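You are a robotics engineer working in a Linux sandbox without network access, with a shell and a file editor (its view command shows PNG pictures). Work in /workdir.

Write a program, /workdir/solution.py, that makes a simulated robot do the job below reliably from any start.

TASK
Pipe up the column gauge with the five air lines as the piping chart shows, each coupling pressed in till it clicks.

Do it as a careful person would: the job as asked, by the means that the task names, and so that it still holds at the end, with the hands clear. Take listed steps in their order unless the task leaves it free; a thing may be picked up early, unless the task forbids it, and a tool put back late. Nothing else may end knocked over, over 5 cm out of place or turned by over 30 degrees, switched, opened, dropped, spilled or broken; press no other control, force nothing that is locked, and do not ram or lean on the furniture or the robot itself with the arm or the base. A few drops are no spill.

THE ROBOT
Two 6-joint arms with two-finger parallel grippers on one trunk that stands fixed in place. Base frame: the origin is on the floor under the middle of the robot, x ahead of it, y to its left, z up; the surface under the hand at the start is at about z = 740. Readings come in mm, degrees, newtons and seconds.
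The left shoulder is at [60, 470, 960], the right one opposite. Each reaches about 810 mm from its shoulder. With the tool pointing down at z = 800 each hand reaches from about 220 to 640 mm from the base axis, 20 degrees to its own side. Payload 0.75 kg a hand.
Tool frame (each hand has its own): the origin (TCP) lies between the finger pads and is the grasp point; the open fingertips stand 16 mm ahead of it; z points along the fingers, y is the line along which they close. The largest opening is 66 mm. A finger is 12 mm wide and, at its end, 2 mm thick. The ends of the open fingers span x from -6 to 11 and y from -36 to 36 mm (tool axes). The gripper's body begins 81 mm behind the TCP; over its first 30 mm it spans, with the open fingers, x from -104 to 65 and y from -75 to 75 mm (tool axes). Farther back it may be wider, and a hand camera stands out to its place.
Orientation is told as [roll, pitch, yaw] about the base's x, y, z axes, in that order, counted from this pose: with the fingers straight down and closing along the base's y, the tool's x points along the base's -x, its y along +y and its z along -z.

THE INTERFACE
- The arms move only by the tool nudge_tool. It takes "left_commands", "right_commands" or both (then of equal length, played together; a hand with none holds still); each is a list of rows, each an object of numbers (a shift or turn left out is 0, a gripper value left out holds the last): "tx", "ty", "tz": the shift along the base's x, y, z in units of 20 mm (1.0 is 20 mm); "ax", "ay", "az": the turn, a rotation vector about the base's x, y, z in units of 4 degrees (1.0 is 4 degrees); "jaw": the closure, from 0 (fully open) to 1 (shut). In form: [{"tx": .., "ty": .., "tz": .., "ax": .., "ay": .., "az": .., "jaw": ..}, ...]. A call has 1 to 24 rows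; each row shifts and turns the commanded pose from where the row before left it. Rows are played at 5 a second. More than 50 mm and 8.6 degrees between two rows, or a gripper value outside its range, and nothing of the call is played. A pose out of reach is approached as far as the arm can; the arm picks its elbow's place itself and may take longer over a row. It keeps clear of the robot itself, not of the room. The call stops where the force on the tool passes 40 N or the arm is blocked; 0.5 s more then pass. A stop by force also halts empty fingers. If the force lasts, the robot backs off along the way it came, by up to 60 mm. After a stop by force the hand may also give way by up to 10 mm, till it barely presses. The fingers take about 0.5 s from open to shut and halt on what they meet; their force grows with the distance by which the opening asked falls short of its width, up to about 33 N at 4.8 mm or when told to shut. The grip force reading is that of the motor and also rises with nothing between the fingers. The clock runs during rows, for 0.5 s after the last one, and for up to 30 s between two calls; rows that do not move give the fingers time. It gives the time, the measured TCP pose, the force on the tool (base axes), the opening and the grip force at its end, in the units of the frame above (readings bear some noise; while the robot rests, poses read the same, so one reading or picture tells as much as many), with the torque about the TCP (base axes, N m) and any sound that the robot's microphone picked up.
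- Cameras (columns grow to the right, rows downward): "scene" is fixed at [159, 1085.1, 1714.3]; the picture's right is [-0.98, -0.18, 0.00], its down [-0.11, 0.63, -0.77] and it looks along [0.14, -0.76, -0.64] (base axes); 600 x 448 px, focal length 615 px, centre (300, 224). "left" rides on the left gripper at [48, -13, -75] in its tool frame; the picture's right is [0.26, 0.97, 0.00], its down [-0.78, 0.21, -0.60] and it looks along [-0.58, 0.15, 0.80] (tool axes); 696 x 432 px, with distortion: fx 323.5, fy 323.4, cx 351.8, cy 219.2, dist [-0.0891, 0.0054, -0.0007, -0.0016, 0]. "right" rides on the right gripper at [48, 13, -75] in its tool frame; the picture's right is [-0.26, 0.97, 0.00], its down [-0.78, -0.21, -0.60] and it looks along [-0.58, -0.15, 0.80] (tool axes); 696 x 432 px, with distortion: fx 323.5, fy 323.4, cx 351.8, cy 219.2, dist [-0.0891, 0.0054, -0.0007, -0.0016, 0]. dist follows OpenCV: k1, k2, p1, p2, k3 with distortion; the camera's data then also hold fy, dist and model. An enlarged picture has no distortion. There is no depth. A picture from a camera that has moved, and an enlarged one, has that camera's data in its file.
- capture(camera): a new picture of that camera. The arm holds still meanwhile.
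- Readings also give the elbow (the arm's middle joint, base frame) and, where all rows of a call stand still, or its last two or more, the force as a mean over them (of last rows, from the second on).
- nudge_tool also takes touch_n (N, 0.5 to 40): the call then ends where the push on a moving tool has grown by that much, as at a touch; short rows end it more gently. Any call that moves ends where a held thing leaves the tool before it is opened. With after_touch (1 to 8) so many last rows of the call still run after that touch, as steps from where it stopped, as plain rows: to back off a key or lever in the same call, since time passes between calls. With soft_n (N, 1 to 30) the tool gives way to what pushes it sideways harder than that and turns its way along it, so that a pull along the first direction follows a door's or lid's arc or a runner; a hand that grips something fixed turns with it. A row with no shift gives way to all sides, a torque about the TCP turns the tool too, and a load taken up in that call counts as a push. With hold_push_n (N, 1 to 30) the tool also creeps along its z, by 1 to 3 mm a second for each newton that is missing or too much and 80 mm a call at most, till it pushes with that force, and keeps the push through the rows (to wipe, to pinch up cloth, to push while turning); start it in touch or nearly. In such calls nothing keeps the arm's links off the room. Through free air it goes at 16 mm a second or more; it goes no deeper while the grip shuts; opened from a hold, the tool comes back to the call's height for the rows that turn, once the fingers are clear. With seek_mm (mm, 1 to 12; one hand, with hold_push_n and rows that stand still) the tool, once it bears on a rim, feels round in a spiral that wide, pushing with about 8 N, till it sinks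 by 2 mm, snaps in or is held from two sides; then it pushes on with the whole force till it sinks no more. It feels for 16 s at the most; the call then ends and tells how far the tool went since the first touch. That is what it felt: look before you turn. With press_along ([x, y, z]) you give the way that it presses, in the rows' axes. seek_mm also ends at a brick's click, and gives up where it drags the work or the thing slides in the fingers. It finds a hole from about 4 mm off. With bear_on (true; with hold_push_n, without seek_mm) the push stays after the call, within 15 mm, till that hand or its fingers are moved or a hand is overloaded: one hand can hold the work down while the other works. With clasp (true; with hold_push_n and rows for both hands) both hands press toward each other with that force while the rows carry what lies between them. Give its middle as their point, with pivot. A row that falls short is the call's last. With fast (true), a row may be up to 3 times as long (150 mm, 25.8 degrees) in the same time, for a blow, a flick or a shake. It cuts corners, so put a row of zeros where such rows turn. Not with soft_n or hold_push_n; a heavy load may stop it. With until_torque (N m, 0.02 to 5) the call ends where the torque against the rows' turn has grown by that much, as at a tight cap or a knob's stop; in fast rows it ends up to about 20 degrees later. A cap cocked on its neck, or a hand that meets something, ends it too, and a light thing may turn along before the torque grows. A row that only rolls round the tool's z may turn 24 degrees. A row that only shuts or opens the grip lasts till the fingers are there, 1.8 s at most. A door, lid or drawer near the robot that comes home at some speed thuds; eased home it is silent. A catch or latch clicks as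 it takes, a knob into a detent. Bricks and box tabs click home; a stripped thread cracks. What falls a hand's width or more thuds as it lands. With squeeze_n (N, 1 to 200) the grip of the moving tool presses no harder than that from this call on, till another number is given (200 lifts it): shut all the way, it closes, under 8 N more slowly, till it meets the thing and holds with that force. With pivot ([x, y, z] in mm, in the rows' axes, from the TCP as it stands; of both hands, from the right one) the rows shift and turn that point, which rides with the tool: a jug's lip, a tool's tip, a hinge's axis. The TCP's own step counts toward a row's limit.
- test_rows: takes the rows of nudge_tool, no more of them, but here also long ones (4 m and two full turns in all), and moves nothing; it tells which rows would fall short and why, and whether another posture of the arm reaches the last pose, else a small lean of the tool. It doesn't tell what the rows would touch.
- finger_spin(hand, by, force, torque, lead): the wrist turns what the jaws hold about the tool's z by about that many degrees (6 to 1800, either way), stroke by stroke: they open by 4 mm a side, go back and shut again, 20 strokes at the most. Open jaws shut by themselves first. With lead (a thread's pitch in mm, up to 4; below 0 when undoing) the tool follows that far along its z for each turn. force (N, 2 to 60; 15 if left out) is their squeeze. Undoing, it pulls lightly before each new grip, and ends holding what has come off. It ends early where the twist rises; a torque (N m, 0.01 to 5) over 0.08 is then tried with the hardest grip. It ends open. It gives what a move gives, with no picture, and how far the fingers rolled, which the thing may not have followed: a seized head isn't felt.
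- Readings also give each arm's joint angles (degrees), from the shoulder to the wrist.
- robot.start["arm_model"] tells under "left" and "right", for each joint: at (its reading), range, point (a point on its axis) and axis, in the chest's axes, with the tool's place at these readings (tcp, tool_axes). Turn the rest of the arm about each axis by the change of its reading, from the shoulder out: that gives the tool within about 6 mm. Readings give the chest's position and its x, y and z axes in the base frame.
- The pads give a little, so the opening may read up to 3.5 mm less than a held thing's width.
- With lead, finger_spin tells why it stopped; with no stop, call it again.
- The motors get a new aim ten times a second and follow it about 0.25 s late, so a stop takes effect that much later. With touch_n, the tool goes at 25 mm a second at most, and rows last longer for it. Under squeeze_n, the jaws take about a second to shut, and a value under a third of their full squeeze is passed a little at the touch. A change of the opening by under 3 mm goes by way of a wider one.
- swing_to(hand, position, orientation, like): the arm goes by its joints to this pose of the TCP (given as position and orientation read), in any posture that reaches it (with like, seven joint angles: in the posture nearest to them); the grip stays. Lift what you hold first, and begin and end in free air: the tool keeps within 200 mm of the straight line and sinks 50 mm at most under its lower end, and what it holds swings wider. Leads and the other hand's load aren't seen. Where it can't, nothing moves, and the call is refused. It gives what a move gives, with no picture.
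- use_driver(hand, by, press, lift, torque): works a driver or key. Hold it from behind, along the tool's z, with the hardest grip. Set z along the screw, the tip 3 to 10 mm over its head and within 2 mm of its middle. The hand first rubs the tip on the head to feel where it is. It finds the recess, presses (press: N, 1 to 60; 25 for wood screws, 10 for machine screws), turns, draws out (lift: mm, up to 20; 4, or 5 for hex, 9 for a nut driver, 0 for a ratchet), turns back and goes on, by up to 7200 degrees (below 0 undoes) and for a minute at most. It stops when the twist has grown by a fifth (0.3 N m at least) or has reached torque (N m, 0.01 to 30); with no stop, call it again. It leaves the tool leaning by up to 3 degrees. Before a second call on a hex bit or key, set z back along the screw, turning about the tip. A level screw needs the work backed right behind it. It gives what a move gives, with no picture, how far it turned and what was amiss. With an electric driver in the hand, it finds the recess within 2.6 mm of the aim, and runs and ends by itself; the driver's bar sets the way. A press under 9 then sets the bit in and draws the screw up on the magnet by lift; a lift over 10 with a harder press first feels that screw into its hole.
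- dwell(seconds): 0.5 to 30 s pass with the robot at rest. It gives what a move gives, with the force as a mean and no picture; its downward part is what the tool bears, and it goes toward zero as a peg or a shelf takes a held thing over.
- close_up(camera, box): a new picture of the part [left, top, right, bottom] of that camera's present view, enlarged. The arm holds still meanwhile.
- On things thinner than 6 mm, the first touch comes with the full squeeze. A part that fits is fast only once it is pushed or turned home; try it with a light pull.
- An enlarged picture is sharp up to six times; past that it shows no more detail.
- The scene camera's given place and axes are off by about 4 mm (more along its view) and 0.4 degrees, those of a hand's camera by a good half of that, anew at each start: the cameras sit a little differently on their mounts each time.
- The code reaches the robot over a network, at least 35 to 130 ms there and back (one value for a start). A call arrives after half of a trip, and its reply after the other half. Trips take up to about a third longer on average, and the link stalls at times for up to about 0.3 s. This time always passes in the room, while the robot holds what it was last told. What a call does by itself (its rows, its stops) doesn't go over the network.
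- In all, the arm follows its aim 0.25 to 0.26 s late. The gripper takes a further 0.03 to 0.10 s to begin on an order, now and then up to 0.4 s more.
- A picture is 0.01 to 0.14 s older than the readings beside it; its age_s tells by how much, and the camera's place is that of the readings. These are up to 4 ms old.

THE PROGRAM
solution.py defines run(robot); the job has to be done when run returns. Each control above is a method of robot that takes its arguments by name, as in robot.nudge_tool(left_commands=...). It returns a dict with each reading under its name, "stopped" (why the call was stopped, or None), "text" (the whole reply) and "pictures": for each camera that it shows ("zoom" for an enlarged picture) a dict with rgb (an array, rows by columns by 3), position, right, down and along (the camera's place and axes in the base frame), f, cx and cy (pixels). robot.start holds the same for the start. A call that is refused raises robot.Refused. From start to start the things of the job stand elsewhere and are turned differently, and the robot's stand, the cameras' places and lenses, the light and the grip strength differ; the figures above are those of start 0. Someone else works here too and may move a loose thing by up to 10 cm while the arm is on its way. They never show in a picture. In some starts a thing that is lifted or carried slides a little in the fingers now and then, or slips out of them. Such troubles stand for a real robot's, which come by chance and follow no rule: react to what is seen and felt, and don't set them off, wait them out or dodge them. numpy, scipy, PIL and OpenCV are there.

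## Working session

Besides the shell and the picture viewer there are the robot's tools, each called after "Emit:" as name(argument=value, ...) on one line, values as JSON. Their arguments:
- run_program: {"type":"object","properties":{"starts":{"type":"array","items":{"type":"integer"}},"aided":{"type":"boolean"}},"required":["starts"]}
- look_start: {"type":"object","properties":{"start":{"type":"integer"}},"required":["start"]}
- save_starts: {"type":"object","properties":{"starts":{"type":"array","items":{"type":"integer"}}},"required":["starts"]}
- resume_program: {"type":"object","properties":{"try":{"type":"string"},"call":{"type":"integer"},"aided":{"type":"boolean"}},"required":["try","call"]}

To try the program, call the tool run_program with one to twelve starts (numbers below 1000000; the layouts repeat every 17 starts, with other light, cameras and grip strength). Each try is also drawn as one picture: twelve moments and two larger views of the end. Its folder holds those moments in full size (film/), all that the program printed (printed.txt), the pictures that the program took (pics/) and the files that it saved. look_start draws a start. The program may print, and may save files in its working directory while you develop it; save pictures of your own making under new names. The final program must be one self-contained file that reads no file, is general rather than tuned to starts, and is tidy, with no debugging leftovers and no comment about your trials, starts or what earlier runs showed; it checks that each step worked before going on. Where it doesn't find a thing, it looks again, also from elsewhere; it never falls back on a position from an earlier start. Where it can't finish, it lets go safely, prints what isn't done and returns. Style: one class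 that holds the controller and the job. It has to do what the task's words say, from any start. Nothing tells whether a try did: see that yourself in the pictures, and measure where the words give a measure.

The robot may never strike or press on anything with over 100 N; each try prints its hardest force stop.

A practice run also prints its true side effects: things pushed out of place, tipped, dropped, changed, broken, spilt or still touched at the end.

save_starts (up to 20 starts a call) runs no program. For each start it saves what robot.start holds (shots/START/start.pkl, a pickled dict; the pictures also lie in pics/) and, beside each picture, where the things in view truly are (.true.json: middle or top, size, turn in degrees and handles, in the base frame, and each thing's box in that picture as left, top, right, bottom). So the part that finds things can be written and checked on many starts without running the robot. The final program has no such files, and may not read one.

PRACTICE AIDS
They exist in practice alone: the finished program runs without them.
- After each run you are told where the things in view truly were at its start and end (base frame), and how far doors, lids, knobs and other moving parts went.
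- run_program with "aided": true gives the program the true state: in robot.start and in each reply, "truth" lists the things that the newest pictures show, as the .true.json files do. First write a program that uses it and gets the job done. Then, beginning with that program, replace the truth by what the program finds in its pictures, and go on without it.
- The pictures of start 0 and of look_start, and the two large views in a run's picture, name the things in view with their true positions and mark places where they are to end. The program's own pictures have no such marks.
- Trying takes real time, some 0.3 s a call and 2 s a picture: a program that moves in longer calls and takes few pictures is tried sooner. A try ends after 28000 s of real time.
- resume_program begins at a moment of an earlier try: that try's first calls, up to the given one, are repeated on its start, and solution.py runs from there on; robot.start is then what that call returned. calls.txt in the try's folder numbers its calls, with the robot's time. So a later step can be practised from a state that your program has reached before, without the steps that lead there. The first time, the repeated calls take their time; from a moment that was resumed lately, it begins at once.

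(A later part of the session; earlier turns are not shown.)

```bash
cd /workdir; sed -n 1,250p src/b_vision.py
```

```text
# ---------------------------------------------------------------------------------------------- pictures

def make_view(picture):
    u, _, vt = np.linalg.svd(np.array([picture["right"], picture["down"], picture["along"]], float).T)
    return SimpleNamespace(rgb=picture["rgb"], p=np.array(picture["position"], float), R=u @ vt,
                           f=np.array([picture["f"], picture.get("fy", picture["f"])]),
                           c=np.array([picture["cx"], picture["cy"]]) - 0.5,
                           dist=np.array(picture.get("dist", np.zeros(5)), float))


def project(view, points):
    q = (points - view.p) @ view.R
    depth = np.maximum(q[..., 2], 1.0)
    x, y = q[..., 0] / depth, q[..., 1] / depth
    k1, k2, p1, p2, k3 = view.dist
    r = np.minimum(x * x + y * y, 3.0)
    g = 1 + r * (k1 + r * (k2 + r * k3))
    return np.stack([x * g + 2 * p1 * x * y + p2 * (r + 2 * x * x),
                     y * g + p1 * (r + 2 * y * y) + 2 * p2 * x * y], -1) * view.f + view.c


def rays(view, pixels):
    """Rays of unit depth through pixels of an enlarged picture."""
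    q = (np.array(pixels, float).reshape(-1, 2) - view.c) / view.f
    return np.c_[q, np.ones(len(q))] @ view.R.T


def pixels_per_mm(view, point):
    return view.f[0] / ((point - view.p) @ view.R[:, 2])


def inside(view, pixels, margin=1):
    size = np.array(view.rgb.shape[1::-1])
    return np.all((pixels > margin) & (pixels < size - 1 - margin), -1)


def sample(image, pixels):
    grid = pixels.reshape(-1, pixels.shape[-2], 2).astype(np.float32)
    parts = [cv2.remap(image, grid[i:i + 30000], None, cv2.INTER_LINEAR, borderMode=cv2.BORDER_REPLICATE)
             for i in range(0, len(grid), 30000)]
    return np.concatenate(parts).reshape(pixels.shape[:-1] + image.shape[2:])


def tints(rgb, seen):
    """How well each pixel fits each colour, with the table taken as white."""
    pixels = rgb[seen][::7]
    pale = pixels[np.ptp(pixels, axis=1) < 0.3 * pixels.mean(1) + 5]
    white = np.full(3, 200.0)
    if len(pale) > 20:
        white = np.median(pale[pale.mean(1) >= 0.7 * np.percentile(pale.mean(1), 95)], 0) + 1
    hue, sat, val = cv2.cvtColor((rgb / white).astype(np.float32), cv2.COLOR_RGB2HSV).transpose(2, 0, 1)
    sat = sat * val / (val + 0.04)
    maps = {name: ramp(np.abs(wrap(hue - middle)), width + 8, width - 4) * ramp(sat, 0.18, 0.38)
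            for name, middle, width in (("red", 0, 22), ("yellow", 45, 17), ("green", 138, 35), ("blue", 216, 22))}
    maps["brass"] = ramp(np.abs(hue - 43), 27, 17) * ramp(sat, 0.12, 0.32)
    maps["grey"] = ramp(sat, 0.4, 0.2)
    maps["black"] = maps["grey"] * ramp(val, 0.58, 0.4)
    maps["value"] = val
    return {name: (m * seen).astype(np.float32) for name, m in maps.items()}


def top_view(view, z):
    """The picture laid out on a level plane, 1 mm a pixel, x along the rows; the fingers are left out."""
    height, width = view.rgb.shape[:2]
    corners = rays(view, [(u, v) for u in (0, width) for v in (0, height)])
    corners = corners[:, :2] * (view.p[2] - z) / np.maximum(-corners[:, 2:], 1e-3)
    low, high = view.p[:2] + np.clip([corners.min(0) - 10, corners.max(0) + 10], -550, 550)
    y, x = np.meshgrid(np.arange(low[1], high[1] + 30), np.arange(low[0], high[0] + 30))
    pixels = project(view, np.dstack([x, y, np.full(x.shape, z)]))
    free = np.ones((height, width), np.uint8)
    for finger in view.fingers:
        outline = cv2.convexHull(np.clip(project(view, finger), -20000, 20000).astype(np.int32))
        cv2.fillConvexPoly(free, outline, 0)
    seen = inside(view, pixels) & (sample(free, pixels) > 0)
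    seen[[0, -1]] = seen[:, [0, -1]] = False
    scale = view.f[0] * -view.R[2, 2] / (view.p[2] - z)
    rgb = sample(cv2.GaussianBlur(view.rgb, (0, 0), max(0.35 * scale, 0.3)), pixels).astype(np.float32)
    maps = tints(rgb, seen)
    top = SimpleNamespace(corner=low, z=z, eye=view.p, seen=seen, maps=maps, hoses=hose_maps(maps))
    top.rgb = rgb * seen[..., None]  #D
    return top


def peaks(score, least, apart):
    found = np.argwhere((score > least) & (score >= cv2.dilate(score, np.ones((apart, apart)))))
    return found[np.argsort(-score[tuple(found.T)])]


def find_nuts(top, least=0.3):
    """The middles of brass rings of a nut's size."""
    radius = np.hypot(*np.mgrid[-21:22, -21:22])

    def ring(inner, outer):
        kernel = ((radius >= inner) & (radius <= outer)).astype(np.float32)
        return cv2.filter2D(top.maps["brass"], -1, kernel / kernel.sum())

    score = ring(5.5, 8.2)**2 * (1 - ring(0, 3)) * np.clip(1 - 2 * ring(17, 21), 0, 1)
    score = cv2.GaussianBlur(score, (0, 0), 1)
    top.score = score  #D
    nuts = []
    for i, j in peaks(score, least, 25)[:14]:
        w = np.maximum(cv2.getRectSubPix(score, (7, 7), (float(j), float(i))) - 0.6 * score[i, j], 0)
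        nuts.append(np.r_[top.corner + [i, j] + np.array([w.sum(1), w.sum(0)]) @ np.arange(-3, 4) / w.sum(), top.z])
    return nuts


def match_row(nuts):
    """Pairs (index of a nut, port) for the placing of the row of ports that explains the most nuts."""
    names, marks = list(PORTS), np.array(list(PORTS.values()))
    spots = np.array([nut[1] + 1j * nut[0] for nut in nuts])
    best, pairs = 0, []
    for i, j in np.ndindex(len(spots), len(spots)):
        for a, b in zip(*np.triu_indices(len(marks), 1)):
            scale = (spots[i] - spots[j]) / (marks[a] - marks[b])
            if abs(scale - 1) < 0.25:
                miss = np.abs(spots[:, None] - spots[i] - scale * (marks - marks[a]))
                score = np.exp(-(miss.min(0) / 9)**2).sum()
                if score > best:
                    best, pairs = score, [(k, names[m.argmin()]) for k, m in enumerate(miss) if m.min() < 22]
    return pairs


def patch(along, across):
    return np.array([(a, b) for a in along for b in across], float)


# Parts of a lying coupling and of what lies round it: height over its axis, points along and across it.
PARTS = {"collar": (7, patch((-19, -15, -11, -7), (-4.5, -1.5, 1.5, 4.5))),
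         "sleeve": (6, patch((-0.5, 2.5, 5.5), (-4, -2, 0, 2, 4))),
         "nose": (3, patch((13, 15, 17, 19), (-1.5, 0, 1.5))),
         "hose": (0, patch((-26, -29, -32), (0,))),
         "round nose": (0, np.r_[patch((11, 14, 17, 20, 23), (-8, 8)), patch((28,), (-6, -3, 0, 3, 6))]),
         "beside collar": (0, patch((-18, -14, -10, -6), (-11.5, 11.5))),
         "beside hose": (0, patch((-29, -33), (-7, 7)))}


def coupling_score(top, colour, poses):
    """How much each pose (x, y, yaw) looks like a lying coupling of this colour, from 0 to 1."""
    c, s = np.cos(np.radians(poses[:, 2:])), np.sin(np.radians(poses[:, 2:]))
    eye = (top.eye[:2] - poses[0, :2]) / (top.eye[2] - top.z)
    x, y = poses[:, :1] - top.corner[0], poses[:, 1:2] - top.corner[1]

    def at(name, part):
        height, points = PARTS[part]
        a, b = points[:, 0] - height * (eye[0] * c + eye[1] * s), points[:, 1]
        return sample(top.maps[name], np.stack([y + a * s + b * c, x + a * c - b * s], -1))

    def mean(name, part):
        return at(name, part).mean(1)

    sleeve, stray = at("grey", "sleeve").reshape(-1, 3, 5).mean(1), at("brass", "round nose")
    terms = [mean(colour, "collar")**1.5, (sleeve.min(1) + sleeve.mean(1)) / 2,
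             0.15 + 0.85 * mean("brass", "nose"), 1 - 0.3 * stray.max(1) - 0.6 * stray.mean(1)]
    if colour == "black":
        dark = mean("value", "collar") + 0.02
        flanks, behind = (at("value", part).reshape(len(poses), -1, 2).mean(1) for part in ("beside collar", "beside hose"))
        terms += [ramp(mean("value", "sleeve") / dark, 1.1, 1.7), ramp(flanks.max(1) / dark, 1.1, 2.2),
                  0.25 + 0.75 * ramp(behind.mean(1) / (mean("value", "hose") + 0.02), 1.05, 1.7),
                  0.5 + 0.5 * ramp(behind.min(1) / dark, 1.0, 1.5)]
    else:
        terms += [1 - 0.9 * mean(colour, "beside collar"), 0.5 + 0.5 * mean(colour, "hose"),
                  1 - 0.7 * mean(colour, "beside hose")]
    return np.prod(terms, 0)


def find_couplings(top, colour):
    """Lying couplings of one colour, searched for round each blob that may be a collar."""
    blobs = cv2.GaussianBlur(top.maps[colour], (0, 0), 3.5) - 0.8 * cv2.GaussianBlur(top.maps[colour], (0, 0), 10)
    found = []
    for collar in peaks(blobs, 0.25, 9)[:40] + top.corner:
        trials = np.mgrid[-3:4:3, -3:4:3, 0:360:10].reshape(3, -1).T.astype(float)
        for step in (1.5, 0.7, 0):
            yaws = np.radians(trials[:, 2])
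            poses = trials + np.c_[collar + 12.5 * np.c_[np.cos(yaws), np.sin(yaws)], 0 * yaws]
            score = coupling_score(top, colour, poses)
            if score.max() < 0.08:
                break
            trials = trials[score.argmax()] + step * np.mgrid[-2:3, -2:3, -6:7:3].reshape(3, -1).T
        if score.max() > 0.22:
            pose = poses[score > 0.95 * score.max()].mean(0)
            found.append(SimpleNamespace(colour=colour, p=np.r_[pose[:2], top.z], yaw=wrap(pose[2]), score=score.max(), tail=0))
    return found


def hose_maps(maps):
    """How well each pixel fits each line's hose; black has to be a thin dark ridge, which a shadow is not."""
    value = maps["value"]
    ridge = cv2.morphologyEx(value, cv2.MORPH_CLOSE, np.ones((17, 17)))
    hoses = {colour: maps[colour] for colour in CHART}
    hoses["black"] = (maps["grey"] * ramp(value / (ridge + 0.01), 0.5, 0.3) * (value > 0)).astype(np.float32)
    return hoses


def find_strands(top):
    """Points on the hoses and collars, by colour, 2 mm apart; specks are left out."""
    strands = {}
    for colour, fit in top.hoses.items():
        _, labels, stats, _ = cv2.connectedComponentsWithStats((fit > 0.6).astype(np.uint8))
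        kept = (fit > 0.6) & (stats[labels, cv2.CC_STAT_AREA] > 60)
        strands[colour] = 2 * np.argwhere(kept[::2, ::2]) + top.corner
    return strands


def join_tops(tops, corner, shape, colours):
    """One map of the hoses from several top views, each shifted till these lines agree with the earlier views."""
    whole = SimpleNamespace(corner=corner, hoses={colour: np.zeros(shape, np.float32) for colour in CHART})
    remoteness = np.full(shape, np.inf)
    whole.rgb = np.zeros(shape + (3,), np.float32)  #D
    for top in tops:
        def placed(image):
            x, y = top.corner - corner
            return cv2.warpAffine(image.astype(np.float32), np.array([[1, 0, y], [0, 1, x]]), shape[::-1])

        def overlap(old, new):
            return np.maximum(cv2.matchTemplate(np.pad(old.astype(np.float32), 14), placed(new), cv2.TM_CCORR), 0)

        common, old, new = np.zeros((3, 29, 29))
        for colour in colours:
            common += overlap(whole.hoses[colour], top.hoses[colour])
            old += overlap(whole.hoses[colour]**2, top.seen)
            new += overlap(remoteness < np.inf, top.hoses[colour]**2)
        shifts = np.mgrid[-14:15, -14:15].reshape(2, -1).T
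        top.shift = shifts[np.argmax((common / (np.sqrt(old * new) + 100)).ravel() - 4e-4 * np.sum(shifts**2, 1))]
        top.corner = top.corner + top.shift
        rows, columns = np.indices(shape)
        distance = np.hypot(rows + corner[0] - top.eye[0] - 100, columns + corner[1] - top.eye[1])
        better = (distance < remoteness) & (cv2.erode(placed(top.seen), np.ones((7, 7))) > 0.9)
        remoteness[better] = distance[better]
        for colour in CHART:
            whole.hoses[colour][better] = placed(top.hoses[colour])[better]
        whole.rgb[better] = placed(top.rgb)[better]  #D
    return whole


def hose_tips(whole, colour, known):
    """Adds to the known tips of a line, till there are two, the far points of its longest stretch on the table."""
    shown = whole.hoses[colour] > 0.6
    shown[:45] = shown[-15:] = False
    labels = cv2.connectedComponents(cv2.dilate(shown.astype(np.uint8), np.ones((9, 9))))[1] * shown
    sizes = np.bincount(labels[shown], minlength=1)
    points = np.argwhere(labels == sizes.argmax()) + whole.corner
    while len(known) < 2 and sizes.max() > 200:
        known = known + [points[cdist(points, known or [points.mean(0)]).argmax()]]
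    return known


def trace_hose(whole, colour, tips):
    """The course of a hose between two points, in pixels of the map: the way that keeps best to its colour."""
```

```bash
cd /workdir; sed -n 251,500p src/b_vision.py
```

```text
    fit = cv2.GaussianBlur(whole.hoses[colour], (0, 0), 0.8)
    cost, index = (1 + 12 * (1 - fit)**2).ravel(), np.arange(fit.size).reshape(fit.shape)
    a = np.tile(index[1:-1, 1:-1].ravel(), 4)
    b = a + np.repeat([1, fit.shape[1], fit.shape[1] - 1, fit.shape[1] + 1], len(a) // 4)
    lengths = np.repeat([1, 1, 1.41, 1.41], len(a) // 4)
    graph = csr_matrix(((cost[a] + cost[b]) * lengths, (a, b)), (fit.size, fit.size))
    node, goal = (index[tuple(np.clip(tip - whole.corner, 1, np.array(fit.shape) - 2).astype(int))] for tip in tips)
    onward = dijkstra(graph, False, goal, return_predecessors=True)[1]
    nodes = []
    while node >= 0:
        nodes.append(node)
        node = onward[node]
    return np.c_[np.unravel_index(nodes, fit.shape)]


def find_crossings(whole, courses, loose):
    """Pairs (upper, lower) of crossing lines: the course of the lower one shows the upper one's colour."""
    found = []
    for upper, lower in permutations(courses, 2):
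        course = courses[lower]
        own, other = (whole.hoses[colour][tuple(course.T)] for colour in (lower, upper))
        cover = (other * (1 - own)) * (cdist(course, courses[upper]).min(1) < 3)
        for end in loose[upper]:
            body = (end.p + np.arange(-18, 10, 3)[:, None] * level(end.yaw))[:, :2] - whole.corner
            cover = np.maximum(cover, 0.5 * (1 - own) * (cdist(course, body).min(1) < 5))
        if np.convolve(cover * (course[:, 0] < len(whole.hoses[lower]) - 18), np.ones(7)).max() > 1:
            found.append((upper, lower))
    return found


def clearance(strands, colour, centre, yaw):
    """How far to the side of a coupling's axis other lines keep, along the stretch where the fingers grip it."""
    points = np.concatenate([p for c, p in strands.items() if c != colour]) - centre[:2]
    along, across = points @ level(yaw)[:2], np.abs(points @ level(yaw + 90)[:2])
    return np.sort(np.r_[across[np.abs(along + GRIP_BACK + 1) < 12], [30] * 3])[2]


def clutter(strands, colour, centre, reach):
    """How much of other lines lies round a place; a hose across it gives about 1."""
    points = np.concatenate([p for c, p in strands.items() if c != colour]) - centre[:2]
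    return np.sum(np.hypot(*points.T) < reach) / (2 * reach)


# ---------------------------------------------------------------------------------------------- edge fits
# An outline is a list of curves (points, outward directions, whether the edge is one of brass).
# A leeway tells how far a fit may shift and turn it, along and about its own axes.

NUT_LEEWAY, COUPLING_LEEWAY = (10, 10, 10, 6, 6, 10), (10, 10, 10, 8, 8, 0.01)
HELD_LEEWAY, FINGER_LEEWAY = (1, 1, 1, 2, 2, 0.01), (10, 10, 10, 0.3, 0.3, 0.3)


def arc(radius, z, first, last, count):
    angles = np.linspace(first, last, count)
    return np.c_[radius * np.cos(angles), radius * np.sin(angles), np.full(count, z)]


def nut_outline(eye):
    """The upper and side edges of a port's nut and the rim of its socket; the origin is the top's middle."""
    corners = np.concatenate([arc(r, z, 0, 5 * np.pi / 3, 6) for r, z in ((9.2, 0), (10.4, -0.65), (10.4, -7.2))])
    toward = unit(eye)
    right = unit(np.cross(UP, toward) + [1e-6, 0, 0])
    flat = (corners - eye) @ np.array([right, np.cross(toward, right)]).T / -((corners - eye) @ toward)[:, None]
    hull = cv2.convexHull((flat * 1000).astype(np.float32), returnPoints=False)[:, 0]
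    rim = arc(4.6, 0.26, 0, 2 * np.pi * 39 / 40, 40)
    curves = [(rim, -rim, True)]
    for i, j in zip(hull, np.roll(hull, -1)):
        length = norm(flat[i] - flat[j]) * norm(eye)
        if length >= 2.5 and min(i, j) < 12:
            points = corners[i] + np.linspace(0.7 / length, 1 - 0.7 / length, int(length / 0.8))[:, None] * (corners[j] - corners[i])
            curves.append((points, points + 3.6 * UP, True))
    return curves


def coupling_outline(eye):
    """The flanks of nose, sleeve and collar, and the near halves of the rims between them."""
    facing, distance = np.arctan2(eye[1], eye[0]), np.hypot(eye[0], eye[1])
    curves = []
    for radius, first, last, brass in ((NOSE_RADIUS, 1.45, NOSE_LENGTH - 3, True), (RADIUS, NOSE_LENGTH + 1, SLEEVE_END - 0.5, False),
                                       (RADIUS, SLEEVE_END + 1, 2 * HALF_LENGTH - 2.2, False)):
        for side in (-1, 1):
            angle = facing + side * np.arccos(radius / max(distance, radius))
            points = arc(radius, 0, angle, angle, 1) + (HALF_LENGTH - np.arange(first, last, 0.6))[:, None] * UP
            curves.append((points, points * [1, 1, 0], brass))
    for radius, back, span, count in ((NOSE_RADIUS - 0.95, 0, 1.1, 9), (RADIUS - 0.5, NOSE_LENGTH, 1.2, 24), (RADIUS, SLEEVE_END, 1.3, 26)):
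        points = arc(radius, HALF_LENGTH - back, facing - span, facing + span, count)
        curves.append((points, UP + 0 * points, back == 0))
    return curves


def finger_outline(eye):
    """The ends of the fully open fingers and the two edges that run back from each, in the tool frame."""
    edges = np.array([((-1.9, 33.4, 16.6), (7.8, 33.4, 16.6), (0, 0, 1)),
                      ((-1.9, 33.4, 16.6), (-16, 37.3, -24), (-1, 0, 0)),
                      ((7.8, 36.8, 16.6), (14.3, 48.9, -14), (1, 0, 0))])
    return [(np.linspace(first, last, 26)[2:-2], np.tile(outward, (22, 1)), False)
            for side in (1, -1) for first, last, outward in edges * [1, side, 1]]


def edge_points(view, outline, p, R):
    """An outline's points, their pixels, their outward normals in the picture, and which are brass."""
    curves = outline((view.p - p) @ R)
    points, outward = (np.concatenate([curve[k] for curve in curves]) for k in (0, 1))
    along = np.concatenate([np.gradient(curve[0], axis=0) for curve in curves])
    brass = np.concatenate([[curve[2]] * len(curve[0]) for curve in curves])
    pixels = project(view, p + points @ R.T)
    tangent, out = (project(view, p + (points + 0.01 * unit(d)) @ R.T) - pixels for d in (along, outward))
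    normals = unit(np.c_[tangent[:, 1], -tangent[:, 0]])
    return points, pixels, normals * np.sign(np.sum(normals * out, 1))[:, None], brass


def log_channels(view, blur):
    logs = np.log(view.rgb.astype(np.float32) + 25)
    return cv2.GaussianBlur(np.dstack([logs, logs[..., 0] - logs[..., 2]]), (0, 0), blur)


def edge_strength(step, brass):
    return np.where(brass, -step[..., 3], np.sqrt(np.mean(step[..., :3]**2, -1)))


def search_outline(view, outline, poses, span):
    """Of these poses, each shifted across the picture by up to span, the one that lies best on edges."""
    scale = pixels_per_mm(view, poses[0][0])
    blur = max(0.3 * scale, 1.0)
    channels = log_channels(view, blur) * np.float32(2.5 * blur)
    gx, gy = cv2.Sobel(channels, -1, 1, 0, scale=1 / 8), cv2.Sobel(channels, -1, 0, 1, scale=1 / 8)
    steps = np.arange(-span * scale, span * scale + 1, 1.5 * blur)
    shifts = np.stack(np.meshgrid(steps, steps), -1).reshape(-1, 2)
    best = (-np.inf,)
    for p, R in poses:
        _, pixels, normals, brass = (a[::2] for a in edge_points(view, outline, p, R))
        pixels = pixels + shifts[:, None]
        strength = edge_strength(sample(gx, pixels) * normals[:, :1] + sample(gy, pixels) * normals[:, 1:], brass)
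        score = (np.tanh(strength / 0.35) * inside(view, pixels)) @ (1 + brass) / (1 + brass).sum()
        if score.max() > best[0]:
            ray = rays(view, project(view, p) + shifts[score.argmax()])[0]
            best = (score.max(), view.p + ray * ((p - view.p) @ view.R[:, 2]), R)
    return best[1:]


def fit_outline(view, outline, start, leeway):
    """Pull an outline onto the picture's edges. Gives its pose and the share of it that lies on edges."""
    p, R = start
    leeway = np.array(leeway, float)
    scale = pixels_per_mm(view, p)
    channels = log_channels(view, 0.9)
    for reach in (1.2, 0.8, 0.5, 0.3, 0.3):
        points, pixels, normals, brass = edge_points(view, outline, p, R)
        width = max(reach * scale, 2.5)
        offsets = np.arange(-np.ceil(width) - 2, np.ceil(width) + 2.1, 0.5)
        sideways = 0.15 * scale * np.c_[-normals[:, 1], normals[:, 0]]
        profile = np.mean([sample(channels, (pixels + k * sideways)[:, None] + offsets[:, None] * normals[:, None])
                           for k in range(-2, 3)], 0)
        strength, offsets = edge_strength(profile[:, 4:] - profile[:, :-4], brass[:, None]), offsets[2:-2]
        peak = np.pad((strength[:, 1:-1] >= strength[:, :-2]) & (strength[:, 1:-1] > strength[:, 2:]), ((0, 0), (1, 1)))
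        merit = peak * np.minimum(strength, 0.25 + 0.2 * strength) * np.exp(-0.5 * (offsets / width)**2)
        k, i = np.arange(len(points)), np.clip(merit.argmax(1), 1, len(offsets) - 2)
        before, top, after = strength[k, i - 1], strength[k, i], strength[k, i + 1]
        goals = pixels + normals * (offsets[i] + 0.25 * peak[k, i] * (before - after) / np.minimum(before - 2 * top + after, -1e-6))[:, None]
        trust = ramp(top, 0.02, 0.12) * peak[k, i] * inside(view, pixels)
        for step in range(5):
            misses = np.array([np.sum((project(view, p + R @ x[:3] + points @ (R @ turn(x[3:])).T) - goals) * normals, 1)
                               for x in np.r_[np.zeros((1, 6)), 0.01 * np.eye(6)]]) / scale
            miss, slopes = misses[0], (misses[1:] - misses[0]) / 0.01
            weight = trust / (1 + (miss / max(reach / (2 + step), 0.07, 0.7 / scale))**2)**2 / max(0.12, 1.2 / scale)**2
            drift = np.r_[(p - start[0]) @ R, turn_of(start[1].T @ R)]
            x = -np.linalg.solve((slopes * weight) @ slopes.T + np.diag(leeway**-2), slopes @ (weight * miss) + drift / leeway**2)
            p, R = p + R @ x[:3], R @ turn(x[3:])
    good = (np.abs(miss) < max(0.12, 1 / scale)) & (trust > 0.3)
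    fit = SimpleNamespace(p=p, R=R, share=good.sum() / max(inside(view, pixels).sum(), 0.6 * len(good)))
    fit.pixels, fit.good = pixels, good  #D
    return fit


def best_fit(view, outline, groups, span, leeway):
    """Search and fit from each group of poses, and keep the fit that lies best on the edges."""
    fits = [fit_outline(view, outline, search_outline(view, outline, poses, span), leeway) for poses in groups]
    fit = max(fits, key=lambda fit: fit.share)
    dbg_fit(view, fit)  #D
    return fit


def along_sight(view, place, axes, depths):
    """A group of poses for each depth, shifted by it along the line of sight."""
    return [[(place + depth * unit(place - view.p), axes)] for depth in depths]


def fit_coupling(view, groups, span):
    return best_fit(view, coupling_outline, groups, span, COUPLING_LEEWAY)


def fit_lying(view, end, depths, span):
    """Improve a lying coupling's place and yaw, which may be off by these depths. False if it doesn't fit."""
    groups = [[(end.p + depth * unit(end.p - view.p), np.array([level(yaw + 90), UP, level(yaw)]).T)
               for yaw in end.yaw + np.array([-4, 0, 4])] for depth in depths]
    fit = fit_coupling(view, groups, span)
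    dbg("   fit %.2f" % fit.share, fit.p - end.p, wrap(bearing(fit.R[:, 2]) - end.yaw))  #D
    good = fit.share > (0.75 if abs(fit.p[2] - end.p[2]) > max(depths) + 1 else 0.55)
    if good:
        end.p, end.yaw = fit.p, bearing(fit.R[:, 2])
    return good


def fit_nut(view, place, axes, span):
    """Fit a nut near a place; if it fits badly, try also with small patches of glare taken for brass."""
    depths = np.linspace(-span, span, 3 * int(span / 10 + 1)).reshape(3, -1)
    groups = [[(place + depth * unit(place - view.p), axes) for depth in group] for group in depths]
    plain = best_fit(view, nut_outline, groups, span, NUT_LEEWAY)
    if plain.share > 0.7:
        return plain
    glare = view.rgb.min(2) > 215
    _, labels, stats, _ = cv2.connectedComponentsWithStats(glare.astype(np.uint8), connectivity=4)
    glare &= stats[labels, cv2.CC_STAT_AREA] < 200 * pixels_per_mm(view, place)**2
    tinted = variant(view, rgb=np.where(glare[..., None], np.uint8([255, 225, 130]), view.rgb))
    other = best_fit(tinted, nut_outline, groups, span, NUT_LEEWAY)
    return other if other.share > plain.share + 0.15 * (plain.share > 0.55) else plain


def hose_at_nut(view, nut, tip):
    """How much it looks as if a hose ran over a nut: a long curve with an edge on each side, from 0 to 1."""
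    scale = pixels_per_mm(view, nut.p)
    logs = log_channels(view, 0.2 * scale)[..., :3]
    logs = np.dstack([logs, 2 * (logs - logs.mean(2, keepdims=True))])
    gx, gy = (cv2.Sobel(logs, -1, *order, scale=scale / 8) for order in ((1, 0), (0, 1)))
    shown = np.ones(gx.shape[:2], np.float32)          # all but the held coupling
    for start, radius in ((NOSE_RADIUS, NOSE_RADIUS), (NOSE_LENGTH + 5, RADIUS)):
        ends = project(view, tip + np.outer([start, 40], nut.R[:, 2])).astype(int)
        cv2.line(shown, *ends.tolist(), 0, int(2.6 * radius * scale))
    maps = np.dstack([(gx * gx).mean(2), (gx * gy).mean(2), (gy * gy).mean(2), shown])
    along, offsets = np.arange(-22.5, 23, 1.5)[:, None], np.arange(-8.75, 9, 0.25)[:, None, None]
    middle, best = project(view, nut.p + 2 * nut.R[:, 2]), 0
    for angle, bow in product(range(0, 180, 5), np.arange(-4, 5) / 200):
        t, n = level(angle)[:2], level(angle + 90)[:2]
        normals = unit(n - 2 * bow * along * t)
        pixels = middle + scale * (along * t + bow * along**2 * n + offsets * normals)
        xx, xy, yy, seen = sample(maps, pixels).transpose(2, 0, 1)
        across = xx * normals[:, 0]**2 + 2 * xy * normals.prod(1) + yy * normals[:, 1]**2
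        edge = ramp(np.sqrt(np.abs(across)) - 2.5 * np.sqrt(np.abs(xx + yy - across)), 0.02, 0.12)
        edge, seen = cv2.dilate(edge, np.ones((3, 1))), seen * inside(view, pixels)
        for width in (14, 17, 20):
            weight = seen[width:] * seen[:-width]
            both = np.minimum(edge[width:], edge[:-width]) * weight
            halves = [both[:, half].sum(1) / np.maximum(weight[:, half].sum(1), 6) for half in (slice(16), slice(15, None))]
            best = max(best, np.sqrt(halves[0] * halves[1]).max())
    return best
```

```bash
cd /workdir; sed -n 1,340p src/c_job.py
```

```text
class GaugePiper:
    """Drives the two arms and does the job."""

    def __init__(self, robot):
        self.robot = robot
        self.reading = robot.start
        self.lens, self.mount = {}, {}
        for hand in SIDE:
            self.lens[hand] = make_view(robot.start["pictures"][hand])
            tcp, axes = self.pose(hand)
            self.mount[hand] = (self.lens[hand].p - tcp) @ axes, axes.T @ self.lens[hand].R
        self.eye = {hand: self.mount[hand][0] for hand in SIDE}     # where each camera really sits on its hand
        self.row_origin, self.row_axes = None, np.eye(3)
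        self.camera_error = {hand: np.zeros(6) for hand in SIDE}    # turn and shift, high over the table
        self.port_offsets = {hand: {} for hand in SIDE}             # port -> where the hand found it instead
        self.loose, self.courses, self.strands, self.crossings = {}, {}, {}, []
        self.seated = {}                                            # port -> colour
        self.moves = {colour: [] for colour in CHART}               # where it was laid since it was last plugged
        self.missed_grips, self.missed_ports = [], []
        self.unlatched = {}                                         # port -> the step that left its coupling so
        self.held = NOMINAL_HOLD
        self.clicked = self.popped = False

    # ------------------------------------------------------------------------------------------ moving

    def call(self, name, **arguments):
        reply = getattr(self.robot, name)(**arguments)
        if "left_position" in reply:
            self.reading = reply
        heard = str(reply.get("heard", ""))
        self.clicked |= "snap" in heard or "click" in heard
        self.popped |= "pop" in heard
        dbg_call(self, name, arguments, reply)  #D
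        return reply

    def pose(self, hand):
        turned = Rotation.from_euler("xyz", self.reading[hand + "_orientation"], degrees=True).as_matrix()
        return np.array(self.reading[hand + "_position"], float), turned @ np.diag([-1.0, 1, -1])

    def opening(self, hand):
        return self.reading[hand + "_grip_width"]

    def holds(self, hand):
        return 9 < self.opening(hand) < 14.2

    def play(self, paths, step=40, opening=None, rest=0, **options):
        """Move hands through poses, counted from where they are measured to be. False if stopped."""
        rows = {}
        for hand, path in paths.items():
            rows[hand] = []
            for (p, R), (q, S) in zip([self.pose(hand)] + path, path):
                shift, swing = q - p, turn_of(S @ R.T)
                count = int(np.ceil(max(norm(shift) / step, norm(swing) / 8.4, 1)))
                rows[hand] += [row_of(shift / count, swing / count)] * count
        count = max(map(len, rows.values())) + rest
        jaw = {} if opening is None else {"jaw": 1 - opening / FULL_OPENING}
        for first in range(0, count, 24):
            commands = {hand + "_commands": [{**row, **jaw} for row in (own + [{}] * (count - len(own)))[first:first + 24]]
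                        for hand, own in rows.items()}
            if self.call("nudge_tool", **commands, **options)["stopped"]:
                return False
        return True

    def move(self, hand, tcp, axes=None, **options):
        return self.play({hand: [(tcp, self.pose(hand)[1] if axes is None else axes)]}, **options)

    def shift(self, hand, by, **options):
        return self.move(hand, self.pose(hand)[0] + by, **options)

    def set_fingers(self, hand, opening):
        self.call("nudge_tool", **{hand + "_commands": [{"jaw": 1 - opening / FULL_OPENING}]})

    def felt(self, hand, *rows):
        """The mean force on the tool once it has come to rest after these rows."""
        reply = self.call("nudge_tool", **{hand + "_commands": [*rows, {}, {}, {}]})
        return np.array(reply.get(hand + "_mean force", reply[hand + "_contact_force"]), float)

    def bear(self, hand, point, force, wanted):
        """Change the force on a point of the tool toward a wanted one, by flexing the soft joints."""
        tcp, axes = self.pose(hand)
        base, elbow, wrist = shoulder(hand), np.array(self.reading[hand + "_elbow"]), tcp - HAND_LENGTH * axes[:, 2]
        across = unit(np.cross(UP, wrist - base))
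        joints = np.array([UP, across, across, unit(wrist - elbow), unit(np.cross(wrist - elbow, axes[:, 2])), axes[:, 2]])
        pivots = np.array([base, base, elbow, wrist, wrist, wrist])
        flex = np.cross(joints, tcp + axes @ point - pivots) @ (force - wanted) * 0.8e-3 / JOINT_STIFFNESS
        shift, swing = flex @ np.cross(joints, tcp - pivots), np.degrees(flex @ joints)
        share = 8 / max(norm(shift), 8)
        return self.felt(hand, row_of(share * shift, share * swing))

    def come_down(self, hand, tcp, axes, heights, within=0.8, **options):
        """Lower the tool over a point in stages; each stage makes up for what the soft joints left."""
        for height in heights:
            if not self.move(hand, tcp + height * UP, axes, step=12, **options):
                return False
        for _ in range(4):
            miss = tcp + heights[-1] * UP - self.pose(hand)[0]
            if norm(miss[:2]) < within and abs(miss[2]) < 3:
                break
            if not self.move(hand, self.pose(hand)[0] + miss * [1, 1, 0.5], axes, **options):
                break
        dbg("   down miss", tcp + heights[-1] * UP - self.pose(hand)[0], _)  #D
        return norm((tcp - self.pose(hand)[0])[:2]) < 4

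    def route(self, hand, tcp, yaw, lean, tether=None):
        """The shortest way to a pose that suits the wrist; the hand turns upright if it has to."""
        start, axes = self.pose(hand)
        yaw0, lean0 = yaw_and_lean(axes)
        hubs = []
        for share in (0, 0.5, 1):
            out = (start + share * (tcp - start) - shoulder(hand)) * [1, 1, 0]
            hub = shoulder(hand) + unit(out) * np.clip(norm(out), 290, 500)
            hub[2] = max(start[2] + share * (tcp[2] - start[2]), CARRY_Z)
            if self.row_origin is not None:
                hub -= self.row_axes[:, 0] * max(self.from_row(hub)[0] + 110, 0)
            hubs.append(hub)
        best = (np.inf, None)
        for swing in (wrap(yaw - yaw0), wrap(yaw - yaw0) - np.copysign(360, wrap(yaw - yaw0))):
            ways = [[]] + [[(*hub, yaw0, 0), (*hub, yaw0 + swing, 0)] for hub in hubs]
            ways += [[(*hubs[0], yaw0, 0), (*hubs[2], yaw0 + swing, 0)]]
            for way in ways:
                corners = np.array([(*start, yaw0, lean0), *way, (*tcp, yaw0 + swing, lean)])
                steps = np.concatenate([np.linspace(a, b, 2 + int(max(norm(b[:3] - a[:3]) / 35, norm(b[3:] - a[3:]) / 8)))[1:]
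                                        for a, b in zip(corners, corners[1:])])
                path = [(s[:3], tool_axes(*s[3:])) for s in steps]
                best = min(best, (self.route_cost(hand, path, tether), path), key=lambda pair: pair[0])
        if best[0] > 100: dbg("   route cost", best[0], len(best[1]))  #D
        return best[1]

    def route_cost(self, hand, path, tether):
        cost, before = len(path), None
        for tcp, axes in path:
            now = posture(hand, tcp, axes)
            if now is None:
                cost += 200
                continue
            if before and max(abs(now.roll - before.roll), abs(now.spin - before.spin)) > 50:
                cost += 1000
            cost += 0.5 * max(18 - now.bend, 0) + 300 * self.collides(tcp, axes)
            if tether:
                cost += max(norm(tcp - tether[0]) - tether[1], 0)
            before = now
        return cost

    def travel(self, hand, tcp, yaw, lean, tether=None, **options):
        done = self.play({hand: self.route(hand, tcp, yaw, lean, tether)}, rest=1, **options)
        p, R = self.pose(hand)
        if not done or norm(p - tcp) > 30 or self.reading[hand + "_joint angles"][5] < 0: dbg("   travel", done, p - tcp, turn_of(R @ tool_axes(yaw, lean).T), self.reading[hand + "_joint angles"])  #D
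        return done and norm(p - tcp) < 45 and norm(turn_of(R @ tool_axes(yaw, lean).T)) < 10

    def rise(self, hand, z=CARRY_Z, **options):
        tcp = self.pose(hand)[0]
        return tcp[2] > z - 10 or self.shift(hand, (z - tcp[2]) * UP, **{"step": 20, **options})

    def park(self, hand):
        self.travel(hand, np.array([300, 430 * SIDE[hand], 1080]), 180, 0)

    # ------------------------------------------------------------------------------------------ looking

    def calibrate(self, hand):
        """Learn from the outline of the open fingers where the hand's camera really sits."""
        for _ in range(2):
            self.set_fingers(hand, FULL_OPENING)
            view = make_view(self.call("capture", camera=hand)["pictures"][hand])
            fit = best_fit(view, finger_outline, along_sight(view, *self.pose(hand), range(-9, 10, 3)), 8, FINGER_LEEWAY)
            dbg("EYE", hand, "%.2f" % fit.share, self.eye[hand] - (view.p - fit.p) @ fit.R)  #D
            if fit.share > 0.75:
                self.eye[hand] = (view.p - fit.p) @ fit.R
                return
            self.shift(hand, [-40, 60 * SIDE[hand], 0], rest=2)

    def picture(self, hand, box, error=np.zeros(6)):
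        """An enlarged picture, with the tool's pose and the fingers as they stand in it."""
        view = make_view(self.call("close_up", camera=hand, box=[float(b) for b in box])["pictures"]["zoom"])
        offset, mounted = self.mount[hand]
        view.tcp = view.p - view.R @ mounted.T @ offset + error[3:]
        view.R = turn(error[:3]) @ view.R
        view.axes = view.R @ mounted.T
        view.p = view.tcp + view.axes @ self.eye[hand]
        view.fingers = [view.tcp + finger_points(self.opening(hand), side) @ view.axes.T for side in (1, -1)]
        return view

    def picture_of(self, hand, points):
        lens, (tcp, axes) = self.lens[hand], self.pose(hand)
        lens.p, lens.R = tcp + axes @ self.eye[hand], axes @ self.mount[hand][1]
        pixels, size = project(lens, points), np.array(lens.rgb.shape[1::-1])
        half = size / 2 * np.clip(1.12 * np.max(np.ptp(pixels, axis=0) / size), 1 / 6, 0.98)
        middle = np.clip((pixels.min(0) + pixels.max(0)) / 2, half, size - half)
        return self.picture(hand, np.r_[middle - half, middle + half])

    def look_down(self, x, y, apart=270):
        """Pictures of a strip across the table, from both hands, in the part of the view clear of the fingers."""
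        paths = {}
        for hand, side in SIDE.items():
            eye = np.array([np.clip(x - 170, 215, 390), y + side * apart, TABLE_Z + 430])
            tilt = 22.5 + bearing([eye[2] - TABLE_Z, x - eye[0]])
            offset, mounted = self.mount[hand]
            axes = turn(-self.camera_error[hand][:3]) @ turn([0, -tilt, 0]) @ np.array([[0, 1, 0], [1, 0, 0], [0, 0, -1]]) @ mounted.T
            tcp = eye - axes @ offset
            paths[hand] = self.route(hand, tcp, *yaw_and_lean(axes))[:-1] + [(tcp, axes)]
        self.play(paths)
        self.play({hand: [] for hand in SIDE}, opening=0, rest=3)
        height, width = self.lens["left"].rgb.shape[:2]
        return [(hand, self.picture(hand, [left * width, 0, (left + 0.475) * width, 0.475 * height], self.camera_error[hand]))
                for hand in SIDE for left in (0.07, 0.455)]

    def find_ports(self):
        """Place the row of ports and, with it, learn how each hand's camera is off."""
        sightings = {hand: [] for hand in SIDE}
        for attempt, (x, y, apart) in enumerate(((520, 0, 230), (620, 0, 230), (570, 0, 330), (440, 0, 230), (700, 0, 180))):
            for hand, view in self.look_down(x, y, apart):
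                sightings[hand] += [(view, nut) for nut in find_nuts(top_view(view, NUT_Z))]
            matched = {hand: [(*seen[k], port) for k, port in match_row([nut for _, nut in seen])] for hand, seen in sightings.items()}
            if min(len({port for _, _, port in found}) for found in matched.values()) < (6 if attempt < 2 else 4):
                continue

            def misses(x):
                errors = x[3:].reshape(2, 6)
                terms = [x[2:3] / 2, (errors / [3.5, 3.5, 3.5, 6, 6, 6]).ravel()]
                for error, found in zip(errors, matched.values()):
                    for view, nut, port in found:
                        eye = view.tcp + error[3:] + turn(error[:3]) @ (view.p - view.tcp)
                        ray = turn(error[:3]) @ (nut - view.p)
                        spot = eye + ray * (NUT_Z - eye[2]) / ray[2]
                        terms.append((spot - PORTS[port] * level(x[2] + 90))[:2] / 2 - x[:2] / 2)
                return np.concatenate(terms)

            first = np.median([nut[:2] - [0, PORTS[port]] for found in matched.values() for _, nut, port in found], 0)
            fit = least_squares(misses, np.r_[first, np.zeros(13)], loss="soft_l1")
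            dbg("ROW", fit.x, [len(f) for f in matched.values()], np.median(np.abs(fit.fun[13:])), np.abs(fit.fun[:13]).max())  #D
            if np.median(np.abs(fit.fun[13:])) < 2 and np.abs(fit.fun[:13]).max() < 3.5:
                self.row_origin, self.row_axes = np.r_[fit.x[:2], NUT_Z], turn([0, 0, fit.x[2]])
                self.camera_error = dict(zip(SIDE, fit.x[3:].reshape(2, 6)))
                return True
        return False

    def check_seated(self):
        """Look along the row of ports: one whose open socket shows has lost its coupling."""
        self.popped = False
        for _, view in self.look_down(*(self.row_origin[:2] + [0, 30]), 230):
            dbg_seated(self, view)  #D
            for nut, port in product(find_nuts(top_view(view, NUT_Z), 0.65), PORTS):
                if norm(nut - self.port(port)) < 20:
                    self.seated.pop(port, None)
                    self.unlatched.pop(port, None)

    def free_ports(self, colour):
        return [port for port in CHART[colour] if port not in self.seated]

    def survey(self, again=0):
        """Find the loose couplings and the hoses; each time it is done again, from somewhat elsewhere."""
        nudge = 35 * np.array([np.sin(2.4 * again), 2 * np.sin(1.3 * again)])
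        tops = [top_view(view, LYING_Z) for ahead in (-85, -225)
                for _, view in self.look_down(*(self.row_origin[:2] + [ahead, 30] + nudge))]
        self.read_table(tops)

    def read_table(self, tops):
        untouched = [colour for colour in CHART if len(self.free_ports(colour)) == 2]
        whole = join_tops(tops, self.row_origin[:2] + [-320, -600], (290, 1240), untouched)
        found = []
        for top in tops:
            for colour in filter(self.free_ports, CHART):
                for end in find_couplings(top, colour):
                    end.score *= 1 - 0.3 * ramp(norm((end.p - top.eye)[:2]), 250, 500)
                    found.append(end)
        self.loose = {colour: [] for colour in CHART}
        for end in sorted(found, key=lambda end: -end.score * (1 if end.score > 0.8 else 0.5**len(self.misses_at(end)))):
            x, y, _ = self.from_row(end.p)
            if (TABLE_FRONT - 20 < x < BLOCK_FRONT + 10 and abs(y - 20) < 600
                    and len(self.loose[end.colour]) < len(self.free_ports(end.colour))
                    and all(norm(end.p - other.p) > (35 if other.colour == end.colour else 9) for other in self.ends())):
                self.loose[end.colour].append(end)
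        self.read_hoses(whole)
        dbg_survey(self, whole, tops)  #D

    def read_hoses(self, whole):
        """Follow each unfinished line, and see which lies on which and how much room each coupling has."""
        courses = {}
        for colour in filter(self.free_ports, CHART):
            tips = [self.port(port)[:2] for port in CHART[colour] if port in self.seated]
            tips = hose_tips(whole, colour, tips + [(end.p - 17 * level(end.yaw))[:2] for end in self.loose[colour]])
            if len(tips) == 2:
                courses[colour] = trace_hose(whole, colour, tips)
        self.crossings = find_crossings(whole, courses, self.loose)
        self.courses = {colour: course + whole.corner for colour, course in courses.items()}
        self.strands = find_strands(whole)
        for colour, course in self.courses.items():
            self.strands[colour] = self.strands[colour][cdist(self.strands[colour], course).min(1) < 7]
        if "black" not in courses:
            self.strands["black"] = np.zeros((0, 2))
        for end in self.ends():
            body = end.p[:2] + patch(range(-20, 10, 2), (-6, -2, 2, 6)) @ turn([0, 0, -end.yaw])[:2, :2]
            self.strands[end.colour] = np.r_[self.strands[end.colour], body]
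        for end in self.ends():
            end.clearance = clearance(self.strands, end.colour, end.p, end.yaw)

    def ends(self):
        return [end for ends in self.loose.values() for end in ends]

    def misses_at(self, end):
        """The hands that have failed to take this coupling where it lies."""
        return [hand for colour, p, hand in self.missed_grips if colour == end.colour and norm(p - end.p) < 30]

    # ------------------------------------------------------------------------------------------ planning

    def port(self, name):
        return self.row_origin + PORTS[name] * self.row_axes[:, 1]

    def from_row(self, points):
        return (points - self.row_origin) @ self.row_axes

    def collides(self, tcp, axes):
        """Whether the hand would meet the blocks, a seated coupling or what stands behind the ports."""
        if self.row_origin is None:
            return False
        x, y, z = self.from_row(tcp + HAND @ axes.T).T
        tops = np.select([x > 70, x > 32, x > BLOCK_FRONT - 6], [250, 75, 2], -np.inf)
        tops[(np.abs(y - 30) > 430) & (x < 70)] = -np.inf
        for port in self.seated:
            tops[np.hypot(x, y - PORTS[port]) < 20] = 34
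        return bool(np.any(z < tops))

    def plan_grip(self, hand, centre, yaw, lean=GRIP_LEAN, skews=(0, 6, -6, 12, -12, 17, -17), tilt=0):
        """How this hand can grip a lying coupling, or None."""
        for skew in skews:
            grip = SimpleNamespace(skew=skew, lean=lean, tilt=tilt)
            tcp, axes = grip_pose(centre, yaw, grip)
            low, high = posture(hand, tcp, axes), posture(hand, tcp + 90 * UP, axes)
            if (low and high and low.twist < 166 and abs(low.spin - high.spin) < 50
                    and not self.collides(tcp - 0.9 * tilt * self.row_axes[:, 0], axes)):
                grip.cost = abs(wrap(2 * skew)) / 2 + tilt + 0.4 * max(low.reach - 560, 0) + max(15 - min(low.bend, high.bend), 0)
                return grip
        return None

    def plan_plug(self, hand, port):
        """The tool's yaw for pressing a coupling into this port and how far ahead the hand lines up, or None."""
        best = None
        for azimuth in range(-60, 61, 5):
            yaw = bearing(self.row_axes[:, 0]) + 180 + azimuth
```

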